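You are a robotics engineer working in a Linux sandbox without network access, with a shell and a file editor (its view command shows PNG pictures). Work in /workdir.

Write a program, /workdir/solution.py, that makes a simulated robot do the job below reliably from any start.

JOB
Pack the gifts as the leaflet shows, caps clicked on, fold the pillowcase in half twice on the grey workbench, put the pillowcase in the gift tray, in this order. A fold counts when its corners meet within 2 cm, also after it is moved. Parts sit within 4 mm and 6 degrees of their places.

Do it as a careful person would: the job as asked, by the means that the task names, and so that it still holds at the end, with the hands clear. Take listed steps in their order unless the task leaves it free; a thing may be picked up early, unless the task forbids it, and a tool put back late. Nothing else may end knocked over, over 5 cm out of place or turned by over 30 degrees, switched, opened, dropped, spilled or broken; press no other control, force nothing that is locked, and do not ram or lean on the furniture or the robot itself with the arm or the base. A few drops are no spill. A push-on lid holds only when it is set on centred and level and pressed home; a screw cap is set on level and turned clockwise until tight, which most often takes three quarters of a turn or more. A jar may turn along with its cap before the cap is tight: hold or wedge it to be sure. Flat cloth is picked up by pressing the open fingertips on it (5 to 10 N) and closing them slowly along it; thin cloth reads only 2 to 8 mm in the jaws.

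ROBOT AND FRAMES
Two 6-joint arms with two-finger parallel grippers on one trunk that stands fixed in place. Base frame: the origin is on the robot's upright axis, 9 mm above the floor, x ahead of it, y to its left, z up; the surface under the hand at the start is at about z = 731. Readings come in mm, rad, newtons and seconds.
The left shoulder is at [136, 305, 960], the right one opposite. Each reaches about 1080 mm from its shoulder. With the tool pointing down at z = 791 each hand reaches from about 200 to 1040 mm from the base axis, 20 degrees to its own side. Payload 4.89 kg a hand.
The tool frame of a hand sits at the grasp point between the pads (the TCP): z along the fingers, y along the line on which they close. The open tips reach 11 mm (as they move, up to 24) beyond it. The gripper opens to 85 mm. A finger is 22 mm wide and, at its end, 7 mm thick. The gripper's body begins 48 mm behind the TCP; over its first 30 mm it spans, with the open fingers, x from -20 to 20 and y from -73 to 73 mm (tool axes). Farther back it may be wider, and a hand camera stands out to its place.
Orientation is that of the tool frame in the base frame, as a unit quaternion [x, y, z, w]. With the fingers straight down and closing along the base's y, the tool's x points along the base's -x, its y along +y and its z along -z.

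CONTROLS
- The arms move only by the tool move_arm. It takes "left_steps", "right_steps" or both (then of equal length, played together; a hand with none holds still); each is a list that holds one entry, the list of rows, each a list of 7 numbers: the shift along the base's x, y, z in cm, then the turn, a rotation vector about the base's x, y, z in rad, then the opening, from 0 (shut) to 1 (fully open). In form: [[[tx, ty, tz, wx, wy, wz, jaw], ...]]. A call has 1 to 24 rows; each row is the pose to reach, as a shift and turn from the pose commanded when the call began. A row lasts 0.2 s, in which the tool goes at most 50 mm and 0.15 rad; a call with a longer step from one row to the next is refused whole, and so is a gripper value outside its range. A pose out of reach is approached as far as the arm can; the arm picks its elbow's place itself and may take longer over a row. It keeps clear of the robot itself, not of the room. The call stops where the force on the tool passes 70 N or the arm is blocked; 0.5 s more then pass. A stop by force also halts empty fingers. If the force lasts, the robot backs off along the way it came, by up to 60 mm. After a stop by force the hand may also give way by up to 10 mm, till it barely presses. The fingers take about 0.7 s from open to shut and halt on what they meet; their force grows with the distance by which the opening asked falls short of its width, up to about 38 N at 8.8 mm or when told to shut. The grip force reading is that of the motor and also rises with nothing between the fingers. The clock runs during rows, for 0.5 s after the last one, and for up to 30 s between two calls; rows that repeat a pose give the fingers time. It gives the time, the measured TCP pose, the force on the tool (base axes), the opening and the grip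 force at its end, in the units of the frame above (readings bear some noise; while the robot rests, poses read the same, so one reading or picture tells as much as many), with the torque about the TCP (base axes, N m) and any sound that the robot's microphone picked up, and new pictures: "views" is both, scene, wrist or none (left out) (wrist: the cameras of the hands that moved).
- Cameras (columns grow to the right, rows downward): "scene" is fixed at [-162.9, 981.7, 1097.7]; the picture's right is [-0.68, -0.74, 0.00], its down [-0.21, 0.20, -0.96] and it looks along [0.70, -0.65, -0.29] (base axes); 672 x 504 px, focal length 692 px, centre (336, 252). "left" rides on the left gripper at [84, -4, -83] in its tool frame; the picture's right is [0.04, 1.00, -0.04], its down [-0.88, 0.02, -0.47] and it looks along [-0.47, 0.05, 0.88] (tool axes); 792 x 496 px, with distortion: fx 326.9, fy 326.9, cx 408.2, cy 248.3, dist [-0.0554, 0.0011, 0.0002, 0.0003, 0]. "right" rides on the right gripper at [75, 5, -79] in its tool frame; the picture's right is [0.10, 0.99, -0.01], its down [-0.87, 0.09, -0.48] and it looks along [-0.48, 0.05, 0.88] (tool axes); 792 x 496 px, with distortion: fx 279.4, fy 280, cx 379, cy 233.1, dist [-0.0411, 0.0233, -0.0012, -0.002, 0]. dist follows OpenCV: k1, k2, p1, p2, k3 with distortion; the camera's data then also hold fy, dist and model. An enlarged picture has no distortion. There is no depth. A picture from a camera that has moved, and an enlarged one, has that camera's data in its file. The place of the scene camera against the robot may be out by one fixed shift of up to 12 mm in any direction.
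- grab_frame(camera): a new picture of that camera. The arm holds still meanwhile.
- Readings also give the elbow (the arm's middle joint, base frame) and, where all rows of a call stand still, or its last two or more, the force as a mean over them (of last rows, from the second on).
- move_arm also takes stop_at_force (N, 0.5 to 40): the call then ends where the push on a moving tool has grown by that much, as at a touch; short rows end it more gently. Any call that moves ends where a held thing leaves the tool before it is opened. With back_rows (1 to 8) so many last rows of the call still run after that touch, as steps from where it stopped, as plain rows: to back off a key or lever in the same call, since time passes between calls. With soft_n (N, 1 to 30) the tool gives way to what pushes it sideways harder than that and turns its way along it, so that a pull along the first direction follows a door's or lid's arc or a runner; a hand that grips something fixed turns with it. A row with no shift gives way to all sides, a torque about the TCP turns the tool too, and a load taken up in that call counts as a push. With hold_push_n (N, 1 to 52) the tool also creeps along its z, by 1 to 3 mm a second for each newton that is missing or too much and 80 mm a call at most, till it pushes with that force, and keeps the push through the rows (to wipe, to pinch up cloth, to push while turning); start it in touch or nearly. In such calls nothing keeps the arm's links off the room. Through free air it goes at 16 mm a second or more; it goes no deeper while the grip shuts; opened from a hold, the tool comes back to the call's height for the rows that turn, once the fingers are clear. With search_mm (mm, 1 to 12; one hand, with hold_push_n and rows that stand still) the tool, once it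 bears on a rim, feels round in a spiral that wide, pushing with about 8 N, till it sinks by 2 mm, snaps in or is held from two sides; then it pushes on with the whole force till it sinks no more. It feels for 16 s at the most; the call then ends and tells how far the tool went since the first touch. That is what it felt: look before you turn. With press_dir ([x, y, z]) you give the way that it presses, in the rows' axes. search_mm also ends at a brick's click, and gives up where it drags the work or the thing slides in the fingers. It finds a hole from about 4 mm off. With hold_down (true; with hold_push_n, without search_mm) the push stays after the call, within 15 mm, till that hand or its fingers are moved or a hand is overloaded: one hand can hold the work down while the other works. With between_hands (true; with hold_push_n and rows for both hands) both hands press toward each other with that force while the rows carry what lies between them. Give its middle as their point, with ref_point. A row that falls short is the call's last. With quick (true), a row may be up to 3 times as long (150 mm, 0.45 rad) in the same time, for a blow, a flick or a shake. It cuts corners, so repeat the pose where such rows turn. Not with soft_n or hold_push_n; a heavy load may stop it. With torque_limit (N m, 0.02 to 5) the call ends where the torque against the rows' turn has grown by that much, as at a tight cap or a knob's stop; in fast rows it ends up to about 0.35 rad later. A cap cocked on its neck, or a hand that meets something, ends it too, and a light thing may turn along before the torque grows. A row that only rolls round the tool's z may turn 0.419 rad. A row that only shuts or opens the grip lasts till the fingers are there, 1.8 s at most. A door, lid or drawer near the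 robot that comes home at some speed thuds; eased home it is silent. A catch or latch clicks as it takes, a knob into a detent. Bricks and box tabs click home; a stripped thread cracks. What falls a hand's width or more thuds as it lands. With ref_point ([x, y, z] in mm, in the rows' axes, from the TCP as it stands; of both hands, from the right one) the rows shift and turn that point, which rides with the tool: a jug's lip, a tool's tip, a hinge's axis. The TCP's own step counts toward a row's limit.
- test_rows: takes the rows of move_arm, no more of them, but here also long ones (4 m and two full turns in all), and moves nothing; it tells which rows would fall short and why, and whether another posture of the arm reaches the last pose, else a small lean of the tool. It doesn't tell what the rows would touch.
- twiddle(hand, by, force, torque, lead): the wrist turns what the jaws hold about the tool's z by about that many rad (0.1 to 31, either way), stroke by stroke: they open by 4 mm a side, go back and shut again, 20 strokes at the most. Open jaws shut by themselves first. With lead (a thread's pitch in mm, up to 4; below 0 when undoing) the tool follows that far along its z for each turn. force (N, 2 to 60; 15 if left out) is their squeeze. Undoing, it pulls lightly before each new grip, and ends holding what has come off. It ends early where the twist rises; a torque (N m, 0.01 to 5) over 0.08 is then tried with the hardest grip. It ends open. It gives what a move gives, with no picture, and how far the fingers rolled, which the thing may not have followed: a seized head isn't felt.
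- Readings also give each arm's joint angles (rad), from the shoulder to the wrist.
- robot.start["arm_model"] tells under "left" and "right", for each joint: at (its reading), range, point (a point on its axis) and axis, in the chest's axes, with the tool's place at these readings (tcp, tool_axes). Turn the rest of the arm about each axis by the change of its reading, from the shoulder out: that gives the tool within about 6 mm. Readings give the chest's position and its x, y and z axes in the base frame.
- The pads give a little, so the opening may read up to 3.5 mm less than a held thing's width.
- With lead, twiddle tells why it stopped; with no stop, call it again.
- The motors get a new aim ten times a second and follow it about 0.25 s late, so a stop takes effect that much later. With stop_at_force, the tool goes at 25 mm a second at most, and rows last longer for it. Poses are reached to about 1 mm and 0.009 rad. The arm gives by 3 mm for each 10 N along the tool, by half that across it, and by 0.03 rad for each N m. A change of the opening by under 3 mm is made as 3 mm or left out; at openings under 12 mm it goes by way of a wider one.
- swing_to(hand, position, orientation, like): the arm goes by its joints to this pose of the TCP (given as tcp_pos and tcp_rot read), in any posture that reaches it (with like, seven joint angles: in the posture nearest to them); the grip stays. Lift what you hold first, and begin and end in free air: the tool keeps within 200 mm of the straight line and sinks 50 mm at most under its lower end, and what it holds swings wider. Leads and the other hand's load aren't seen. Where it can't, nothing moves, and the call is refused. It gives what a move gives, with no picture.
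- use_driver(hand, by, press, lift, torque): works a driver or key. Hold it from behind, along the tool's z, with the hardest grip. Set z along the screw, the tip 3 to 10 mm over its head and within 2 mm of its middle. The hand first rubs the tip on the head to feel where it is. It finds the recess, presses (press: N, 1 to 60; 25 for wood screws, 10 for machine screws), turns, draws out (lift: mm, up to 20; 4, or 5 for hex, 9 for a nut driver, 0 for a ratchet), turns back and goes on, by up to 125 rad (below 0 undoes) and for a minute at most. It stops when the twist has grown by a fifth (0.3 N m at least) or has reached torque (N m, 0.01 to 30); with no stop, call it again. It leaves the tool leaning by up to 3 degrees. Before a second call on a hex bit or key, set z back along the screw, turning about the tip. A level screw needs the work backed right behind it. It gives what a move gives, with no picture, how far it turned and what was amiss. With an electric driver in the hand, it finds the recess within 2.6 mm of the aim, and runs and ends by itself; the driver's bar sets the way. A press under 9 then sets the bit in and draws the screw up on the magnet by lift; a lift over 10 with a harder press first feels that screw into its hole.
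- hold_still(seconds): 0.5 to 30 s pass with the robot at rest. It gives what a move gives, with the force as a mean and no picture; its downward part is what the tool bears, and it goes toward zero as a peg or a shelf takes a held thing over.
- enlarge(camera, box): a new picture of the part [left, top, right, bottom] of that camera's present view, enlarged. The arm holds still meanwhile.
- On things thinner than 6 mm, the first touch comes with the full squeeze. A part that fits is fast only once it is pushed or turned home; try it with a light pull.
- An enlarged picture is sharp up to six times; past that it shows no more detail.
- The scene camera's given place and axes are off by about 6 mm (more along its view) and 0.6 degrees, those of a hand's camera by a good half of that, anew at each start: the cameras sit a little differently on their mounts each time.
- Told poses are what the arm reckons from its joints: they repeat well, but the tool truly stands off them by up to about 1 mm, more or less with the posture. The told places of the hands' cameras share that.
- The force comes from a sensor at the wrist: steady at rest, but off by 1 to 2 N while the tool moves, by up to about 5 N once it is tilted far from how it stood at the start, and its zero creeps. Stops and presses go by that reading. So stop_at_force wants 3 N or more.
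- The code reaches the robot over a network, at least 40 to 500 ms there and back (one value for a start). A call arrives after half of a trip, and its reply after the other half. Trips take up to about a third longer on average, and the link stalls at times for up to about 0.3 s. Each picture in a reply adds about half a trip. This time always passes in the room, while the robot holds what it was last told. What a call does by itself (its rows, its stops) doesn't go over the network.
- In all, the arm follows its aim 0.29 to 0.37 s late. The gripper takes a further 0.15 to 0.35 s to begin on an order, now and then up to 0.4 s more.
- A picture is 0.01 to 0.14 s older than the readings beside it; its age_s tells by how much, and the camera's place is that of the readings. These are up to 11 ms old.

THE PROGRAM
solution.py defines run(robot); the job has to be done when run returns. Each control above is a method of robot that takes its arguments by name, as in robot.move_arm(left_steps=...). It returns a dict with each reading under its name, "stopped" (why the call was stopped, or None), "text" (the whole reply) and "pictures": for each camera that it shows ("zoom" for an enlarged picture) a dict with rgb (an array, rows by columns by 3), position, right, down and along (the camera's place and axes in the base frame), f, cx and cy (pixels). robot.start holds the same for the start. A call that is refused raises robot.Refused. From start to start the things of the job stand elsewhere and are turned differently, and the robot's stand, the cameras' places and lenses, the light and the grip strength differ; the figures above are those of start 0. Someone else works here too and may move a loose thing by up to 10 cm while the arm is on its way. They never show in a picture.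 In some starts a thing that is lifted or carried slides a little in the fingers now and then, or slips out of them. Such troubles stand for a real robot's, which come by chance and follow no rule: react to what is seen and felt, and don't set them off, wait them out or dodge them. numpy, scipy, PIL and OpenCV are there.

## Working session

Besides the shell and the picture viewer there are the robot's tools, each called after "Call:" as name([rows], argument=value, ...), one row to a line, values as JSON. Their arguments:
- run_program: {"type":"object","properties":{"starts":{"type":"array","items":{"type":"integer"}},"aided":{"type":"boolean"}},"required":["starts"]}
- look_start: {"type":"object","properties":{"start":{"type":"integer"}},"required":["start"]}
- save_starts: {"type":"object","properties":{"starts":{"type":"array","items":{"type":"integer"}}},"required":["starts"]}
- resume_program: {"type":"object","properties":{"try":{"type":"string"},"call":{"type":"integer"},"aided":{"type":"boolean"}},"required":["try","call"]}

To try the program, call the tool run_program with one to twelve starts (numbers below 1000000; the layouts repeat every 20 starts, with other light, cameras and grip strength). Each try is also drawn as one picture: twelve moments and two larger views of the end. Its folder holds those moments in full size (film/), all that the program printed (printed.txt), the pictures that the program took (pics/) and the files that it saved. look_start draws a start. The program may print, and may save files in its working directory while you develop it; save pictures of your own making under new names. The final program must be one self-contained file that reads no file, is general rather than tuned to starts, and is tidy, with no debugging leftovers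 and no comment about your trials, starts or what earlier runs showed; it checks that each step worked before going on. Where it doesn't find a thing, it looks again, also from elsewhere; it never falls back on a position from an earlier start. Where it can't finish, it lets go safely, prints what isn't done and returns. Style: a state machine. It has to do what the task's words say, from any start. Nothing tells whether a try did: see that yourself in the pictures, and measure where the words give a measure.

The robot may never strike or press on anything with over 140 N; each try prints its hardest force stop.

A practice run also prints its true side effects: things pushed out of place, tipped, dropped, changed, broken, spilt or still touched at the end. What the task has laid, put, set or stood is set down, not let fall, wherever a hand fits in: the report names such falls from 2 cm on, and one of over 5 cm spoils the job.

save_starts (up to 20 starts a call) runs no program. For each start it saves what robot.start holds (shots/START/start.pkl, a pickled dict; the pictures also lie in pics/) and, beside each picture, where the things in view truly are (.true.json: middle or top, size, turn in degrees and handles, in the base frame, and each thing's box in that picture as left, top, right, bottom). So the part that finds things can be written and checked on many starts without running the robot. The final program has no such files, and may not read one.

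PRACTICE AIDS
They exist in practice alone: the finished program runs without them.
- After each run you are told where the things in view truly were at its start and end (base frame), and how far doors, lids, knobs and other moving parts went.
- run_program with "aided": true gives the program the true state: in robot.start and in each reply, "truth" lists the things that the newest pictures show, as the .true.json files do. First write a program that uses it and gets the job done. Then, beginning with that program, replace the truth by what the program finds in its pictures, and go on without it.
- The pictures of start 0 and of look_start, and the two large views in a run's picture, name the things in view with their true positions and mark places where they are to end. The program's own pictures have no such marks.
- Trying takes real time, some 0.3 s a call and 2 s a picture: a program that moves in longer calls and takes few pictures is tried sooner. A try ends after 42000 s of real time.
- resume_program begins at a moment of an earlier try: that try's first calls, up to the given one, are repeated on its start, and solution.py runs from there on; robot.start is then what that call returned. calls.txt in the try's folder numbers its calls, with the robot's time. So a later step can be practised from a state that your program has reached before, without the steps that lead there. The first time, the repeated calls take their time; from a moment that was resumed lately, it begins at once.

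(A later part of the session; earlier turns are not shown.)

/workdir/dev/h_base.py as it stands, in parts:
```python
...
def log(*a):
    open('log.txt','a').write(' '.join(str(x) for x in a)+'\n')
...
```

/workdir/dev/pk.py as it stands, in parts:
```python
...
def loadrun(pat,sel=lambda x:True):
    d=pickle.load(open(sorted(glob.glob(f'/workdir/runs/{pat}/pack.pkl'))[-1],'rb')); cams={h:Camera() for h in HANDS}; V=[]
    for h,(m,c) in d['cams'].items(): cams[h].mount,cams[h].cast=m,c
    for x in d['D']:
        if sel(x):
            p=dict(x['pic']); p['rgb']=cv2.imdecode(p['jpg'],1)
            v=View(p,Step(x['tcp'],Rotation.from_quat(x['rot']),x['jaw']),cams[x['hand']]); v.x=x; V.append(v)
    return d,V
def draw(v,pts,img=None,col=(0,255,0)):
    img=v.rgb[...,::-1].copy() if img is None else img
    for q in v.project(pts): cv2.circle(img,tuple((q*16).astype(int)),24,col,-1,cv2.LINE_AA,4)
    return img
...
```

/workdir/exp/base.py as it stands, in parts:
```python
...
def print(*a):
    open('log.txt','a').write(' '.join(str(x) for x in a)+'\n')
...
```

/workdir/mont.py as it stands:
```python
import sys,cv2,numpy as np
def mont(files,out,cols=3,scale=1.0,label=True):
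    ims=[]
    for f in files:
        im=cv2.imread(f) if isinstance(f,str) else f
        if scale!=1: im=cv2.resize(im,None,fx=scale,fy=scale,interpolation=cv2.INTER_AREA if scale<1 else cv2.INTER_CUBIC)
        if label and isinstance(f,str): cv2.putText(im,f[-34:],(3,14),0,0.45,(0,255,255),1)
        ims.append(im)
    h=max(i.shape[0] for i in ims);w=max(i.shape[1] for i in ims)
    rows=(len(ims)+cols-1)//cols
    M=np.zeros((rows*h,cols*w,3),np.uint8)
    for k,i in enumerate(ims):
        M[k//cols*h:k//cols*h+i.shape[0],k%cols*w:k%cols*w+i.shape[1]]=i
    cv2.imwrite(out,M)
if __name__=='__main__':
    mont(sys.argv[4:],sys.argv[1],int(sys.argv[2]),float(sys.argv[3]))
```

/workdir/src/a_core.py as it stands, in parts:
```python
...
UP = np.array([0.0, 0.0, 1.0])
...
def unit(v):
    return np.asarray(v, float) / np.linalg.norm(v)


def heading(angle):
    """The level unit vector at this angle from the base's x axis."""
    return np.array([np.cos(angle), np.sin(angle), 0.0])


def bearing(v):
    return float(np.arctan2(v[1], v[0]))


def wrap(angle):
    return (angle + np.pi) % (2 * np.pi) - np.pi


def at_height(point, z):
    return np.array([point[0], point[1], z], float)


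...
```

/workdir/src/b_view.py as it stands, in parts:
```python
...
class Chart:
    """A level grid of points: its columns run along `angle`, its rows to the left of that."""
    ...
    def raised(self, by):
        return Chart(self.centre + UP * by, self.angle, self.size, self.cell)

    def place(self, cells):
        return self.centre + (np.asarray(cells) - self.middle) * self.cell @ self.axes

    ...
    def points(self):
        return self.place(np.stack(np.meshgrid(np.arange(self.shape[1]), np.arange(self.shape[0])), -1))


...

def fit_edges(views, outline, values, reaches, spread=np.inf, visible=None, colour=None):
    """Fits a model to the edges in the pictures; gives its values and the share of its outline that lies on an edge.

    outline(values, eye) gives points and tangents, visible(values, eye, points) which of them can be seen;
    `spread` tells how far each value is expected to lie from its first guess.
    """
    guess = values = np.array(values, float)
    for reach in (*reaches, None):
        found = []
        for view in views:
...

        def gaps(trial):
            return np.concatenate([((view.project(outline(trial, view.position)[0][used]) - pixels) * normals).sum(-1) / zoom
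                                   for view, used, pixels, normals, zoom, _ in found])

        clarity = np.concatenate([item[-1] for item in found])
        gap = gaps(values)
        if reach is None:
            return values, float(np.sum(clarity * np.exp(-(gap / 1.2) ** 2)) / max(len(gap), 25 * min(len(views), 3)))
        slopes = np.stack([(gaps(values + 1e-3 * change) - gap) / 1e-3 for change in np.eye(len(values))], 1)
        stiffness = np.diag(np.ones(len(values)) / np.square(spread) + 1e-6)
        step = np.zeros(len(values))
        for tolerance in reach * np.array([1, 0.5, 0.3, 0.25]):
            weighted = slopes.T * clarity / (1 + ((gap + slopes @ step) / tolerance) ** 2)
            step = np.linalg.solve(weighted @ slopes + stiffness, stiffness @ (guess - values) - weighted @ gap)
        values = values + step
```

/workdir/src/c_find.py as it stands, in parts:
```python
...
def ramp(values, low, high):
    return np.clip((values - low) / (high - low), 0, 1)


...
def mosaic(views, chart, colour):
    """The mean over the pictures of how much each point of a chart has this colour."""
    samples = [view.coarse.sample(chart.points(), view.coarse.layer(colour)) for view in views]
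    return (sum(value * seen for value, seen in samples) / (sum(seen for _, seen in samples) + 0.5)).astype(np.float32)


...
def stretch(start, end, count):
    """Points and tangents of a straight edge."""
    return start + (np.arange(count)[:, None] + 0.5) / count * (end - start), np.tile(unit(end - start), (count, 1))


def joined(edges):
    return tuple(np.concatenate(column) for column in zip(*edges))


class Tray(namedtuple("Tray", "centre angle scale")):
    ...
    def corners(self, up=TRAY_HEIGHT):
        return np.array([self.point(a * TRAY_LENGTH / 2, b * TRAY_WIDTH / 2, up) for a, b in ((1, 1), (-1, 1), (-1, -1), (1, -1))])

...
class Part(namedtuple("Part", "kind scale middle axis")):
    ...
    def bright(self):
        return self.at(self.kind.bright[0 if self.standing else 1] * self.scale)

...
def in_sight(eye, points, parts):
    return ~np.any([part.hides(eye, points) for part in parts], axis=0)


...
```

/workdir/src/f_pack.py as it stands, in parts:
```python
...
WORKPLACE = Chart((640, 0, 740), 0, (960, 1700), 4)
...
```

View /workdir/v/a.jpg

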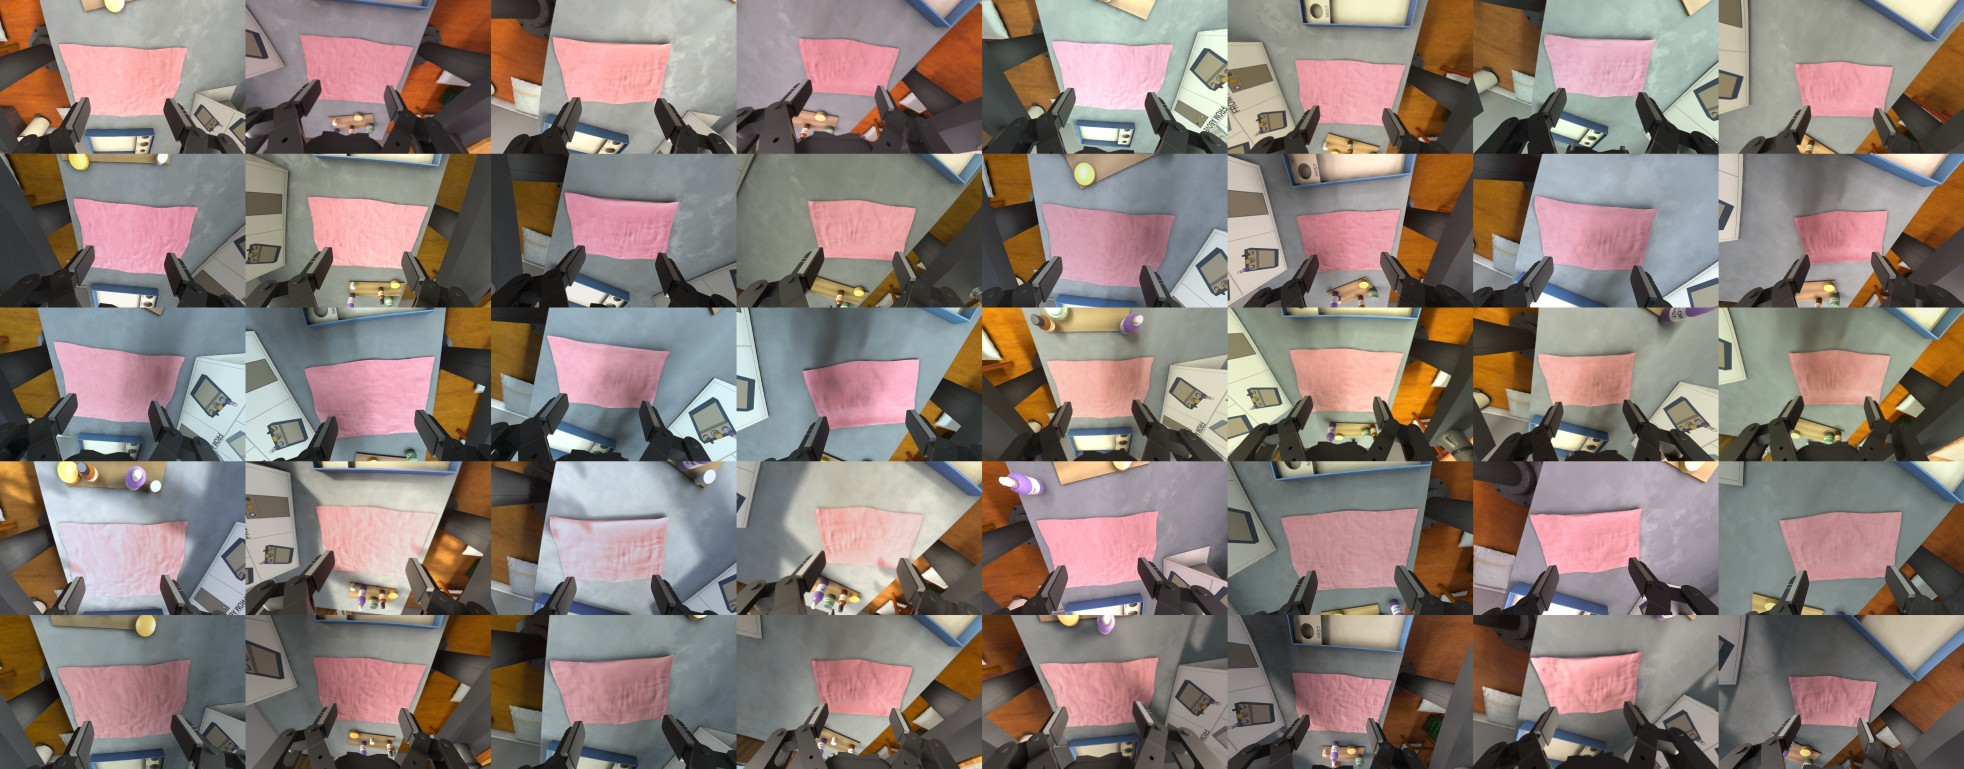

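```bash
cd /workdir && cat > src/c_sheet.py <<'EOF'


# ---------------------------------------------------------------- finding the pillowcase

CLOTH_LENGTH, CLOTH_WIDTH = 403.0, 302.0


def pink(r, g, b):
    """Strong light bleaches the cloth, so less of its tint is asked for where the picture is bright."""
    least = 0.1 - 0.085 * ramp(r, np.log(215), np.log(255))
    return ramp(np.minimum(r - g, 1.5 * (b - g) + 0.25) / least, 0.6, 1.4)


def rosy(r, g, b):
    return r - 0.7 * g


class Sheet(namedtuple("Sheet", "corners folds")):
    """The pillowcase's outline on the level that it lies on, anticlockwise; the latest crease joins the first two corners."""

    SIZES = ((CLOTH_LENGTH, CLOTH_WIDTH), (CLOTH_LENGTH / 2 - 3, CLOTH_WIDTH + 3), (CLOTH_WIDTH / 2 + 3, CLOTH_LENGTH / 2))
    HEIGHTS = ((1, 1, 1, 1), (9, 2, 2, 2), (13, 5, 3, 3))

    @classmethod
    def ideal(cls, centre, angle, folds):
        """A true rectangle whose latest crease lies towards `angle`."""
        halves = np.array([heading(angle), heading(angle + np.pi / 2)]) * np.c_[list(cls.SIZES[folds])] / 2
        return cls(centre + np.array([(1, -1), (1, 1), (-1, 1), (-1, -1)]) @ halves, folds)

    @property
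    def centre(self):
        return self.corners.mean(0)

    @property
    def angle(self):
        return bearing(self.middle(0) - self.middle(2))

    def middle(self, side):
        return (self.corners[side] + self.corners[side - 3]) / 2

    @property
    def distortion(self):
        """How far the corners lie off those of a neat fold."""
        return np.linalg.norm(self.corners - Sheet.ideal(self.centre, self.angle, self.folds).corners, axis=1).max()

    def inside(self, points):
        inward = [unit(np.cross(UP, self.corners[side - 3] - self.corners[side])) for side in range(4)]
        return np.min([(points - corner) @ normal for corner, normal in zip(self.corners, inward)], axis=0)

    def outline(self, count=24):
        return joined(stretch(self.corners[side] + UP * height, self.corners[side - 3] + UP * height, count)
                      for side, height in enumerate(self.HEIGHTS[self.folds]))


def spot_sheet(views, chart, folds, turns):
    """The place on the chart that looks most like the pillowcase with so many folds, turned by one of these angles."""
    pinkness = mosaic(views, chart, pink)
    around = Chart((0, 0, 0), chart.angle, (np.hypot(*Sheet.SIZES[folds]) + 70,) * 2, chart.cell).points()
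    best = (-np.inf, None)
    for angle in chart.angle + np.array(turns):
        inside = Sheet.ideal(np.zeros(3), angle, folds).inside(around)
        cloth, rim = (inside > 0) * (0.2 + (inside < 25)), (inside < 0) & (inside > -20)
        match = cv2.filter2D(pinkness, -1, cloth / cloth.sum() - rim / rim.sum(), borderType=cv2.BORDER_CONSTANT)
        if match.max() > best[0]:
            best = (match.max(), Sheet.ideal(chart.place(cv2.minMaxLoc(match)[3]), angle, folds))
    return best[1]


def fit_sheet(views, guess, hiding=()):
    """The outline fitted to the cloth's edges, and how well they bear it out."""
    def sheet(values):
        return guess._replace(corners=guess.corners + np.c_[values[:8].reshape(4, 2) + values[8:], np.zeros(4)])

    values, support = fit_edges(views, lambda v, eye: sheet(v).outline(), np.zeros(10), (16, 12, 8, 5, 4), [3] * 8 + [20] * 2,
                                lambda v, eye, points: in_sight(eye, points, hiding), rosy, 3.0)
    return sheet(values), support
EOF
python3 - <<'EOF'
p='/workdir/src/b_view.py'; t=open(p).read()
t=t.replace("visible=None, colour=None):\n    \"\"\"Fits","visible=None, colour=None, slack=1.2):\n    \"\"\"Fits").replace("np.exp(-(gap / 1.2) ** 2)","np.exp(-(gap / slack) ** 2)")
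open(p,'w').write(t)
EOF
sed -n 271,274p src/c_find.py
cat > dev/t2.py <<'EOF'
from pk import *
import time
imgs=[]
for k in range(10):
    d,V=loadrun(f'032_start{k}',lambda x:x['tag'] in('survey','flat','strip','folded0'))
    T=lambda tag:[v for v in V if v.x['tag']==tag]; own=lambda v:np.array(v.x['truth']['pillowcase']['own_corners'])
    lev=T('flat')[0].x['tray'][0][2]; zt=d['truth']['grey workbench_top']['top'][2]; t0=time.time()
    g=spot_sheet(V[:8],WORKPLACE.raised(lev-740),0,np.radians(np.arange(-90,90,3))); s0,sup0=fit_sheet(V[:8],g)
    C=own(T('flat')[0]); a=bearing(C[2]+C[3]-C[0]-C[1]); A=np.array([heading(a),heading(a+np.pi/2)]).T
    s1,sup1=fit_sheet(T('flat'),s0)
    print(k,'dz%.1f'%(lev-zt),'spot',(g.centre-C.mean(0))@A,'survey',(s0.centre-C.mean(0))@A,'%.2f s%.2f'%(np.degrees(s0.angle-a),sup0),'flat',(s1.centre-C.mean(0))@A,'%.2f s%.2f d%.1f'%(np.degrees(s1.angle-a),sup1,s1.distortion),end=' | ')
    C=own(T('strip')[0]); u=unit(C[0]+C[3]-C[1]-C[2]); v=np.cross(u,UP); m=at_height(C.mean(0),lev)
    g=spot_sheet(T('strip'),Chart(m+v*100,bearing(v),(500,600),4),1,np.radians(np.arange(-30,31,3))); s2,sup2=fit_sheet(T('strip'),g)
    print('strip',(s2.middle(2)-m)@np.array([u,v]).T,'%.2f s%.2f d%.1f'%(np.degrees(wrap(s2.angle-bearing(v))),sup2,s2.distortion),np.linalg.norm(s2.corners-np.roll(s2.corners,-1,0),axis=1).round(),end=' | ')
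    C=own(T('folded0')[0]); t=T('folded0')[0].x['t']; m=at_height((C[2]+C[3])/2,lev); A=np.array([heading(t),heading(t+np.pi/2)])
    g=spot_sheet(T('folded0'),Chart(m+(70,-100)@A,t,(400,400),3),2,np.radians(np.arange(-30,31,3))); s3,sup3=fit_sheet(T('folded0'),g)
    print('f2',((s3.corners-m)@A.T).round().ravel(),'s%.2f d%.1f'%(sup3,s3.distortion),'%.1fs'%(time.time()-t0))
    if k in(0,4,6,8): imgs+=[draw(T('flat')[0],s1.outline()[0]),draw(T('strip')[0],s2.outline()[0]),draw(T('strip')[1],s2.outline()[0]),draw(T('folded0')[0],s3.outline()[0])]
sheet(imgs,4,.62)
EOF
python3 dev/t2.py
```

```text
def in_sight(eye, points, parts):
    return ~np.any([part.hides(eye, points) for part in parts], axis=0)


0 dz-2.0 spot [ 6.5 -3.2] survey [ 8.5 -2.6] -0.27 s0.44 flat [ 4.6 -3.7] -0.83 s0.54 d6.3 | strip [  -6.5 -163.7] 1.84 s0.36 d7.9 [318. 198. 304. 199.] | f2 [ 131. -215.  139.   -0.  -20.    6.  -17. -202.] s0.73 d8.7 0.8s
1 dz-1.0 spot [ 8.3 -1.8] survey [ 6.1 -0.3] -0.13 s0.49 flat [ 4.6 -1.4] -0.54 s0.52 d4.8 | strip [  -7.1 -166.5] 2.06 s0.37 d8.5 [318. 198. 305. 198.] | f2 [ 137. -211.  138.    2.  -33.    5.  -17. -204.] s0.71 d15.5 0.7s
2 dz-1.0 spot [ 4.2 -4.7] survey [ 5.5 -0.2] -0.08 s0.44 flat [ 4.1 -2.2] -0.54 s0.50 d5.7 | strip [  -8.9 -173.9] 2.33 s0.36 d8.3 [316. 198. 305. 199.] | f2 [ 129. -220.  143.   -1.  -17.    5.  -16. -201.] s0.75 d9.0 0.7s
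3 dz0.0 spot [ 4.6 -3.2] survey [ 5.8 -1.7] -0.27 s0.48 flat [ 5.3 -1.3] -0.34 s0.53 d5.0 | strip [  -6.4 -163.5] 1.65 s0.36 d7.6 [317. 198. 303. 198.] | f2 [ 132. -217.  142.   -1.  -15.    9.  -18. -200.] s0.80 d8.3 0.7s
4 dz-0.3 spot [ 6.3 -2.2] survey [ 7.8 -4. ] -0.02 s0.48 flat [4.4 1. ] -0.26 s0.51 d5.0 | strip [  -6.2 -141.1] 2.48 s0.32 d8.1 [314. 198. 302. 198.] | f2 [ 146. -214.  141.   10.  -22.    1.   10. -213.] s0.75 d16.3 0.8s
5 dz-2.6 spot [ 8.2 -5.2] survey [ 7.2 -0.6] -0.13 s0.39 flat [ 4.5 -2.9] -0.36 s0.51 d4.2 | strip [  -7.3 -164.3] 1.77 s0.37 d8.0 [318. 198. 306. 198.] | f2 [ 139. -199.  144.   11.  -20.   -1.   -0. -195.] s0.90 d8.9 0.7s
6 dz-1.2 spot [ 5.7 -0.3] survey [ 6.9 -0.9] -0.17 s0.39 flat [ 5.7 -2.5] 0.32 s0.45 d7.6 | strip [  -5.  -132.6] 1.87 s0.31 d9.1 [320. 197. 306. 198.] | f2 [ 131. -211.  146.    4.   -1.    4.  -22. -192.] s0.60 d7.9 0.7s
7 dz-1.2 spot [ 7.3 -3.7] survey [7.  1.2] -0.68 s0.47 flat [4.7 0.1] -0.69 s0.49 d4.3 | strip [  -6.9 -166.4] 2.05 s0.37 d7.7 [316. 198. 305. 199.] | f2 [ 153. -218.  144.   11.  -18.    1.    7. -215.] s0.78 d14.2 0.8s
8 dz-1.5 spot [ 6.8 -5.7] survey [ 5.7 -3.7] -0.40 s0.50 flat [ 5.3 -2.7] -0.60 s0.56 d5.0 | strip [  -6.  -135.4] 1.86 s0.35 d8.8 [319. 197. 303. 198.] | f2 [ 129. -216.  141.   -2.  -14.    8.  -15. -201.] s0.64 d10.9 0.7s
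9 dz0.2 spot [ 5.5 -3.1] survey [ 7.  -0.8] -0.21 s0.49 flat [ 4.9 -0.2] -0.21 s0.52 d5.6 | strip [  -6.6 -147.2] 1.99 s0.34 d6.9 [314. 198. 304. 199.] | f2 [ 152. -211.  144.   12.  -22.   -3.    4. -211.] s0.88 d11.0 0.8s
```

View /workdir/v/a.jpg

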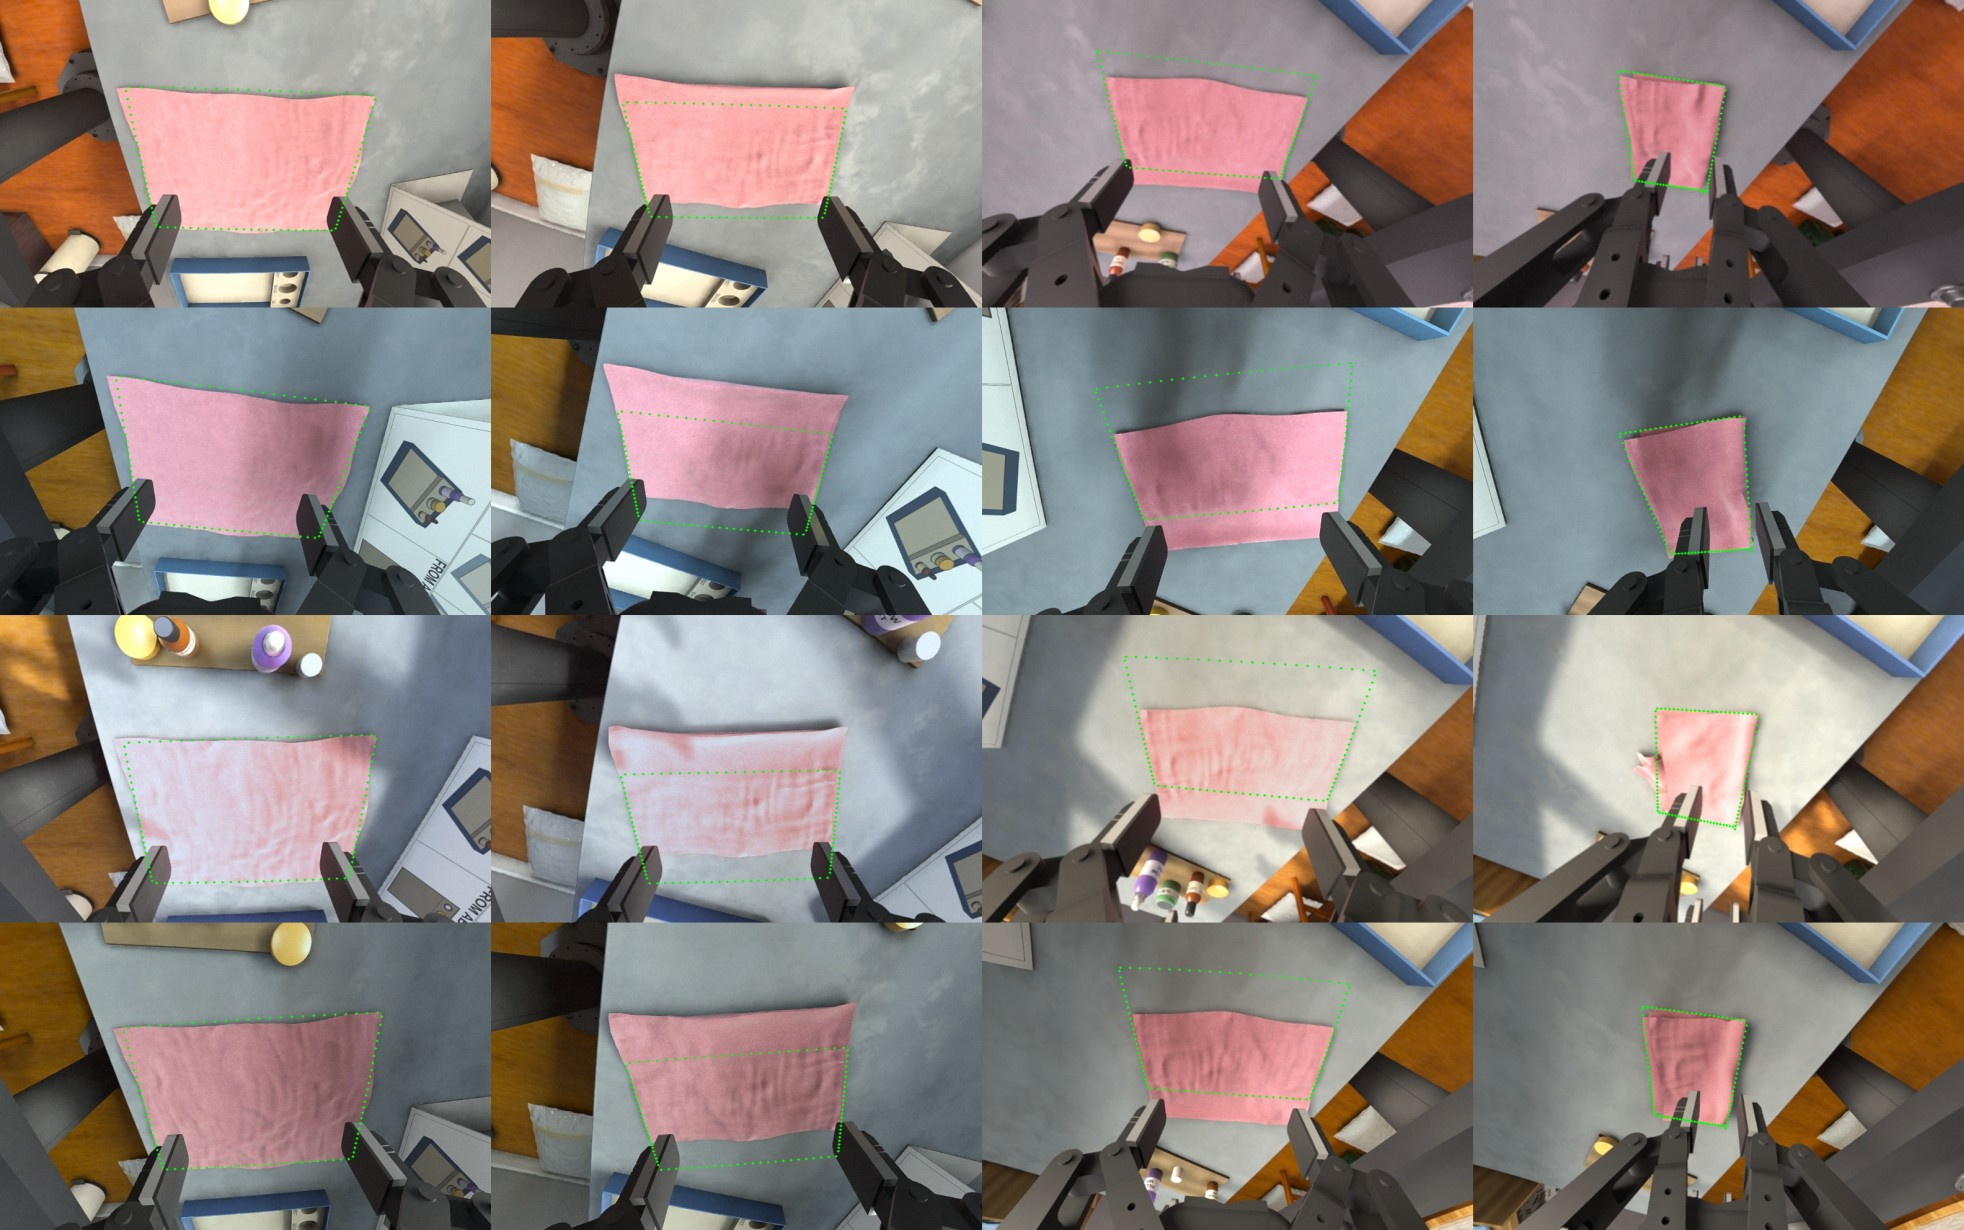

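```bash
cd /workdir && ls -la . src dev && wc -l src/* && cat build.sh && cat src/a_core.py
```

```text
.:
total 164
drwxr-xr-x  10 agent agent  4096 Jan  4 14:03 .
drwxr-xr-x  22 root  root   4096 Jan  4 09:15 ..
-rwxr-xr-x   1 agent agent   350 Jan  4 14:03 build.sh
-rwxr-xr-x   1 agent agent   139 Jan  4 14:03 cl.sh
drwxr-xr-x   2 agent agent  4096 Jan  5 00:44 dev
drwxr-xr-x   2 agent agent  4096 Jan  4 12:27 exp
-rwxr-xr-x   1 agent agent   361 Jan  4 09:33 last.sh
-rw-r--r--   1 agent agent   763 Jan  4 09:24 mont.py
drwxr-xr-x   2 agent agent  4096 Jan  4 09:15 pics
drwxr-xr-x 294 agent agent 12288 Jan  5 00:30 runs
drwxr-xr-x  34 agent agent  4096 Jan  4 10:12 shots
-rw-r--r--   1 agent agent 92814 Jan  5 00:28 solution.py
drwxr-xr-x   2 agent agent  4096 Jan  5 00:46 src
drwxr-xr-x   3 agent agent  4096 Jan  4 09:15 start0
-rw-r--r--   1 agent agent  1281 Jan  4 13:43 sum.py
-rwxr-xr-x   1 agent agent   229 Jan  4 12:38 tr.sh
drwxr-xr-x   2 agent agent  4096 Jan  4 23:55 v

dev:
total 160
drwxr-xr-x  2 agent agent 4096 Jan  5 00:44 .
drwxr-xr-x 10 agent agent 4096 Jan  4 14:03 ..
-rw-r--r--  1 agent agent  977 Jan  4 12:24 data.py
-rw-r--r--  1 agent agent 2667 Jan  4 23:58 h_base.py
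-rw-r--r--  1 agent agent 2501 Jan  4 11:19 h_c2.py
-rw-r--r--  1 agent agent 3043 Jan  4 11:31 h_c3.py
-rw-r--r--  1 agent agent 1300 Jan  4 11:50 h_c4.py
-rw-r--r--  1 agent agent 2312 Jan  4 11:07 h_cloth.py
-rw-r--r--  1 agent agent 2874 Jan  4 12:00 h_data.py
-rw-r--r--  1 agent agent 1562 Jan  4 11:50 h_folds.py
-rw-r--r--  1 agent agent 2161 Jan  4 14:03 h_k1.py
-rw-r--r--  1 agent agent 4748 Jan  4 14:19 h_k2.py
-rw-r--r--  1 agent agent 2223 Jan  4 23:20 h_k3.py
-rw-r--r--  1 agent agent 2856 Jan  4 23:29 h_k4.py
-rw-r--r--  1 agent agent 2878 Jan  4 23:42 h_k5.py
-rw-r--r--  1 agent agent 3242 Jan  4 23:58 h_k6.py
-rw-r--r--  1 agent agent 2749 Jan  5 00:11 h_k7.py
-rw-r--r--  1 agent agent 3966 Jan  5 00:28 h_k8.py
-rw-r--r--  1 agent agent  805 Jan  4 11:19 h_key.py
-rw-r--r--  1 agent agent 5697 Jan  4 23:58 h_lab.py
-rw-r--r--  1 agent agent  901 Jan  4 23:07 h_map.py
-rw-r--r--  1 agent agent 3874 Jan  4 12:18 h_p1.py
-rw-r--r--  1 agent agent 1236 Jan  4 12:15 h_p2.py
-rw-r--r--  1 agent agent 2741 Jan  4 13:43 h_pack.py
-rw-r--r--  1 agent agent  387 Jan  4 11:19 mkkey.py
-rw-r--r--  1 agent agent 1332 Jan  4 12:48 pk.py
-rw-r--r--  1 agent agent 1244 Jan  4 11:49 plan_dbg.py
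-rw-r--r--  1 agent agent 1027 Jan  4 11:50 plan_test.py
-rw-r--r--  1 agent agent 1834 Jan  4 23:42 reach2.py
-rw-r--r--  1 agent agent  745 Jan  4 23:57 reach3.py
-rw-r--r--  1 agent agent  603 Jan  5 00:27 t1.py
-rw-r--r--  1 agent agent 1869 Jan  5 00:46 t2.py
-rw-r--r--  1 agent agent  634 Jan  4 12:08 t_cal.py
-rw-r--r--  1 agent agent 1799 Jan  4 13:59 t_find.py
-rw-r--r--  1 agent agent  282 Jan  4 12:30 t_leaf.py
-rw-r--r--  1 agent agent  883 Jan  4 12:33 t_parts.py
-rw-r--r--  1 agent agent 1588 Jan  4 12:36 t_plan.py
-rw-r--r--  1 agent agent  894 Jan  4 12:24 t_tray.py

src:
total 100
drwxr-xr-x  2 agent agent  4096 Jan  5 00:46 .
drwxr-xr-x 10 agent agent  4096 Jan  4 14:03 ..
-rw-r--r--  1 agent agent 12840 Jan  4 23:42 a_core.py
-rw-r--r--  1 agent agent 15487 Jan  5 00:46 b_view.py
-rw-r--r--  1 agent agent 19389 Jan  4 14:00 c_find.py
-rw-r--r--  1 agent agent  3415 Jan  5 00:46 c_sheet.py
-rw-r--r--  1 agent agent 10717 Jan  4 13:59 d_grip.py
-rw-r--r--  1 agent agent  6786 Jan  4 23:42 e_cloth.py
-rw-r--r--  1 agent agent 15278 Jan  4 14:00 f_pack.py
  280 src/a_core.py
  297 src/b_view.py
  388 src/c_find.py
   76 src/c_sheet.py
  187 src/d_grip.py
  136 src/e_cloth.py
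  302 src/f_pack.py
 1666 total
#!/bin/bash
# usage: build.sh harness...
cd /workdir; rm -rf /tmp/ticket; mkdir -p /tmp/ticket; chmod 777 /tmp/ticket; fs=""; for h in "$@"; do fs="$fs dev/$h.py"; done
cat src/[a-z]_*.py $fs > solution.py; python3 -m pyflakes solution.py 2>/dev/null | grep -v "unable to detect" | head; python3 -c "import ast;ast.parse(open('solution.py').read())"
"""Packs a gift tray, folds a pillowcase twice and lays it in the tray.

Lengths are in mm, angles in rad and forces in N; places are in the robot's base frame.
"""
import itertools
from collections import namedtuple
from enum import Enum, auto
from functools import cached_property

import cv2
import numpy as np
from scipy import ndimage
from scipy.optimize import least_squares
from scipy.spatial import cKDTree
from scipy.spatial.transform import Rotation

HANDS = ("left", "right")
UP = np.array([0.0, 0.0, 1.0])
FULL_OPEN = 85.0
TIP = 24.0                  # how far the shut fingertips reach beyond the TCP
ROW_SHIFT, ROW_TURN, CALL_ROWS = 46.0, 0.14, 24


class Trouble(Exception):
    """A step did not work."""


class Slipped(Trouble):
    """What was held has left the fingers."""


# ---------------------------------------------------------------- geometry

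def unit(v):
    return np.asarray(v, float) / np.linalg.norm(v)


def heading(angle):
    """The level unit vector at this angle from the base's x axis."""
    return np.array([np.cos(angle), np.sin(angle), 0.0])


def bearing(v):
    return float(np.arctan2(v[1], v[0]))


def wrap(angle):
    return (angle + np.pi) % (2 * np.pi) - np.pi


def at_height(point, z):
    return np.array([point[0], point[1], z], float)


def level_distance(a, b):
    return float(np.hypot(a[0] - b[0], a[1] - b[1]))


def pointing_down(yaw, pitch=0.0):
    """Fingers down, the hand camera looking along `yaw`; `pitch` swings the fingertips that way."""
    return Rotation.from_euler("ZY", [yaw, np.pi - pitch])


def tip_reach(opening):
    """How far the fingertips reach beyond the TCP at this opening."""
    link = 57.15
    return TIP - link + np.sqrt(link ** 2 - (opening / 2 - 6) ** 2)


def capsule_gap(first, second):
    """The least distance between two sets of capsules, each (starts, ends, radii)."""
    (a0, a1, ra), (b0, b1, rb) = first, second
    points = (a0[:, None] + np.linspace(0, 1, 12)[:, None] * (a1 - a0)[:, None])[:, :, None]
    along = b1 - b0
    share = np.clip(((points - b0) * along).sum(-1) / np.maximum((along ** 2).sum(-1), 1e-9), 0, 1)
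    distance = np.linalg.norm(points - b0 - share[..., None] * along, axis=-1)
    return float((distance.min(1) - ra[:, None] - rb).min())


def capsules(items):
    return tuple(np.array(column, float) for column in zip(*items))


# ---------------------------------------------------------------- arms

Posture = namedtuple("Posture", "spare roll links")
Step = namedtuple("Step", "pos rot jaw")
TOOL = Step(np.zeros(3), Rotation.identity(), 0.0)
NEAREST_WRIST = 277.0           # how near a wrist can come to the axis of its arm's base
SHELF_CORNER = (168.0, 814.0)   # the front and the top of the shelf that carries the arms


class Arm:
    """Elbow-up inverse kinematics, to tell beforehand what can be reached and how near the arms come."""

    def __init__(self, model, chest):
        points, axes = np.array(model["point"]) + chest, np.array(model["axis"])
        normal = axes[1]

        def in_plane(v):
            return np.linalg.norm(v - (v @ normal) * normal)

        self.base = points[0]
        self.offsets = [(points[k] - points[0]) @ normal for k in (1, 3, 5)]
        self.upper, self.fore = in_plane(points[3] - points[1]), in_plane(points[4] - points[3])
        self.wrist = abs((points[6] - points[5]) @ axes[5])
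        self.hand = abs((np.array(model["tcp"]) + chest - points[5]) @ axes[6])
        self.roll_limit = model["range"][6][1]

    def posture(self, pos, rot):
        """The posture for a TCP pose, with the reach that it leaves spare; None if there is none."""
        x, y, z = rot.as_matrix().T
        wrist = pos - self.hand * z
        radius = level_distance(wrist, self.base)
        if radius < abs(self.offsets[2]) + 60:
            return None
        swing = bearing(wrist - self.base) - np.arcsin(self.offsets[2] / radius)
        out, normal = heading(swing), heading(swing + np.pi / 2)
        if abs(z @ normal) > 0.96:
            return None
        last = unit(np.cross(z, normal))
        knuckle = wrist - self.wrist * last
        far, high = (knuckle - self.base) @ out, (knuckle - self.base)[2]
        span = np.hypot(far, high)
        roll = np.arctan2(np.cross(-last, x) @ z, -last @ x)
        spare = min(self.upper + self.fore - span, radius - NEAREST_WRIST, far - 130, 300 * (self.roll_limit - abs(roll)))
        if spare < 0:
            return None
        rise = np.arctan2(high, far) + np.arccos((span ** 2 + self.upper ** 2 - self.fore ** 2) / (2 * span * self.upper))
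        elbow = self.base + self.upper * (np.cos(rise) * out + np.sin(rise) * UP)
        upper, fore, tool = (offset * normal for offset in self.offsets)
        side = unit(tool)
        links = [(self.base + upper, elbow + upper, 62), (elbow + upper + side * 10, elbow + fore, 62),
                 (elbow + fore, knuckle - tool + fore, 45), (knuckle - tool + fore - side * 15, knuckle + side * 15, 45),
                 (knuckle, wrist, 42), (wrist - z * 15, wrist + z * 150, 42),
                 (pos - z * 55 - y * 45, pos - z * 55 + y * 45, 25), (pos - z * 110 + x * 30, pos - z * 90 + x * 88, 25)]
        starts, ends, radii = links = capsules(links)
        over_shelf = np.maximum(np.stack([starts, ends])[:, 3:, ::2] - SHELF_CORNER, 0)
        spare = min(spare, 3 * (np.linalg.norm(over_shelf, axis=-1) - radii[3:]).min())
        return Posture(spare, roll, links) if spare > 0 else None


def between(start, end, count):
    """`count` even steps from one pose to another, all with the opening of the latter."""
    turn = (end.rot * start.rot.inv()).as_rotvec()
    return [Step(start.pos + (end.pos - start.pos) * s, Rotation.from_rotvec(turn * s) * start.rot, end.jaw)
            for s in np.arange(1, count + 1) / count]


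class Rig:
    """The robot's controls, in terms of absolute poses."""

    def __init__(self, robot):
        self.robot = robot
        self.reading = robot.start
        chest = np.array(robot.start["chest position"])
        self.arms = {hand: Arm(robot.start["arm_model"][hand], chest) for hand in HANDS}
        self.aim = {hand: self.measured(hand)._replace(jaw=min(self.opening(hand), FULL_OPEN)) for hand in HANDS}
        self.unsure = set()         # hands whose commanded pose has been moved by a touch
        self.sounds = []

    def measured(self, hand):
        return Step(np.array(self.reading[hand + "_tcp_pos"]), Rotation.from_quat(self.reading[hand + "_tcp_rot"]),
                    self.opening(hand))

    def opening(self, hand):
        return self.reading[hand + "_opening"]

    def force(self, hand):
        return np.array(self.reading[hand + "_contact_force"])

    def spare_reach(self, hand, pose):
        posture = self.arms[hand].posture(pose.pos, pose.rot)
        return posture.spare if posture else -100.0

    def arm_gap(self, poses):
        postures = [self.arms[hand].posture(pose.pos, pose.rot) for hand, pose in poses.items()]
        return capsule_gap(*(posture.links for posture in postures)) if len(postures) == 2 and all(postures) else np.inf

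    def margin(self, poses, gap=5.0):
        """The least of the spare reach at these poses and of what the arms have to spare beyond a gap between them."""
        return min(*(self.spare_reach(hand, pose) for hand, pose in poses.items()), self.arm_gap(poses) - gap)

    def rows(self, paths, stride):
        """Splits the waypoints of the hands into rows that are played together."""
        rows = {hand: [] for hand in paths}
        last = {hand: self.aim[hand] for hand in paths}
        for goals in zip(*paths.values()):
            goals = dict(zip(paths, goals))
            count = max(max(np.linalg.norm(goal.pos - last[hand].pos) / stride,
                            (goal.rot * last[hand].rot.inv()).magnitude() / ROW_TURN) for hand, goal in goals.items())
            for hand in paths:
                rows[hand] += between(last[hand], goals[hand], max(1, int(np.ceil(count - 0.03))))
            last = goals
        return rows

    def play(self, paths, stride=ROW_SHIFT, **options):
        """Moves the hands through their waypoints; tells whether a touch that was asked for ended the move."""
        feeling = "stop_at_force" in options or "search_mm" in options
        rows_left = np.inf
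        while all(paths.values()):
            rows = self.rows(paths, stride)
            rows_left, rows_before = max(map(len, rows.values())), rows_left
            if rows_left >= rows_before:
                raise Trouble("the arm does not get any farther")
            part = {hand: steps[:CALL_ROWS] for hand, steps in rows.items()}
            paths = {hand: steps[CALL_ROWS:] for hand, steps in rows.items()}
            arguments = {hand + "_steps": [[self.row(hand, step) for step in steps]] for hand, steps in part.items()}
            try:
                self.reading = self.robot.move_arm(**arguments, **options)
            except self.robot.Refused as refusal:
                raise Trouble(f"a move was refused ({refusal})") from refusal
            stopped = self.reading["stopped"]
            self.sounds.append(str(self.reading.get("heard")))
            for hand, steps in part.items():
                self.note_aim(hand, steps[-1], bool(stopped) or "hold_push_n" in options or "soft_n" in options)
            if stopped and "left the tool" in stopped:
                raise Slipped("what was held slipped out of the fingers")
            if stopped and ("blocked" in stopped or not feeling):
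                raise Trouble(stopped)
            if stopped:
                return True
        return False

    def row(self, hand, step):
        start = self.aim[hand]
        return [*((step.pos - start.pos) / 10).tolist(), *(step.rot * start.rot.inv()).as_rotvec().tolist(),
                float(np.clip(step.jaw / FULL_OPEN, 0, 1))]

    def note_aim(self, hand, step, touched):
        """After a touch the commanded pose is only known again once the hand has moved off freely."""
        measured = self.measured(hand)._replace(jaw=step.jaw)
        adrift = touched or hand in self.unsure or np.linalg.norm(measured.pos - step.pos) > 3
        if touched:
            self.unsure.add(hand)
        elif np.linalg.norm(measured.pos - self.aim[hand].pos) > 10:
            self.unsure.discard(hand)
        self.aim[hand] = measured if adrift else step

    def move(self, hand, pos=None, rot=None, jaw=None, **options):
        """A straight move of one hand; what is left out stays as it is."""
        goal = Step(*(now if new is None else new for now, new in zip(self.aim[hand], (pos, rot, jaw))))
        return self.play({hand: [goal]}, **options)

    def shift(self, hands, by, jaw=None, **options):
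        paths = {hand: [Step(self.aim[hand].pos + by, self.aim[hand].rot, self.aim[hand].jaw if jaw is None else jaw)]
                 for hand in hands}
        return self.play(paths, **options)

    def sweep(self, hand, start, goal, count=8):
        """Waypoints from one pose to another that turn the way round that the wrist's range allows."""
        def yaw_and_lean(rot):
            z = rot.apply(UP)
            lean = np.cross(-UP, z)
            lean *= np.arccos(np.clip(-z[2], -1, 1)) / max(np.linalg.norm(lean), 1e-9)
            return bearing((Rotation.from_rotvec(-lean) * rot).apply([-1, 0, 0])), lean

        arm = self.arms[hand]
        (yaw, lean), (end_yaw, end_lean) = yaw_and_lean(start.rot), yaw_and_lean(goal.rot)
        turn = wrap(end_yaw - yaw)
        before, after = arm.posture(start.pos, start.rot), arm.posture(goal.pos, goal.rot)
        if before and after:
            needed = before.roll - after.roll + wrap(bearing(goal.pos - arm.base) - bearing(start.pos - arm.base))
            turn = needed + wrap(turn - needed)
        return [Step(start.pos + (goal.pos - start.pos) * s,
                     Rotation.from_rotvec(lean + (end_lean - lean) * s) * pointing_down(yaw + turn * s), goal.jaw)
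                for s in np.arange(1, count + 1) / count]

    def travel(self, goals, height, stride=ROW_SHIFT):
        """Takes the hands to their goals, crossing over at `height` at least."""
        paths = {}
        for hand, goal in goals.items():
            start = self.aim[hand]
            risen = start._replace(pos=at_height(start.pos, max(start.pos[2], height)))
            above = goal._replace(pos=at_height(goal.pos, max(goal.pos[2], height)))
            paths[hand] = [risen, *self.sweep(hand, risen, above, 4), above, goal, goal]
        for steps in list(zip(*paths.values()))[1:]:
            if self.arm_gap({**self.aim, **dict(zip(paths, steps))}) < min(self.arm_gap(self.aim), 0) - 5:
                raise Trouble("one arm is in the way of the other")
        self.play(paths, stride)
```

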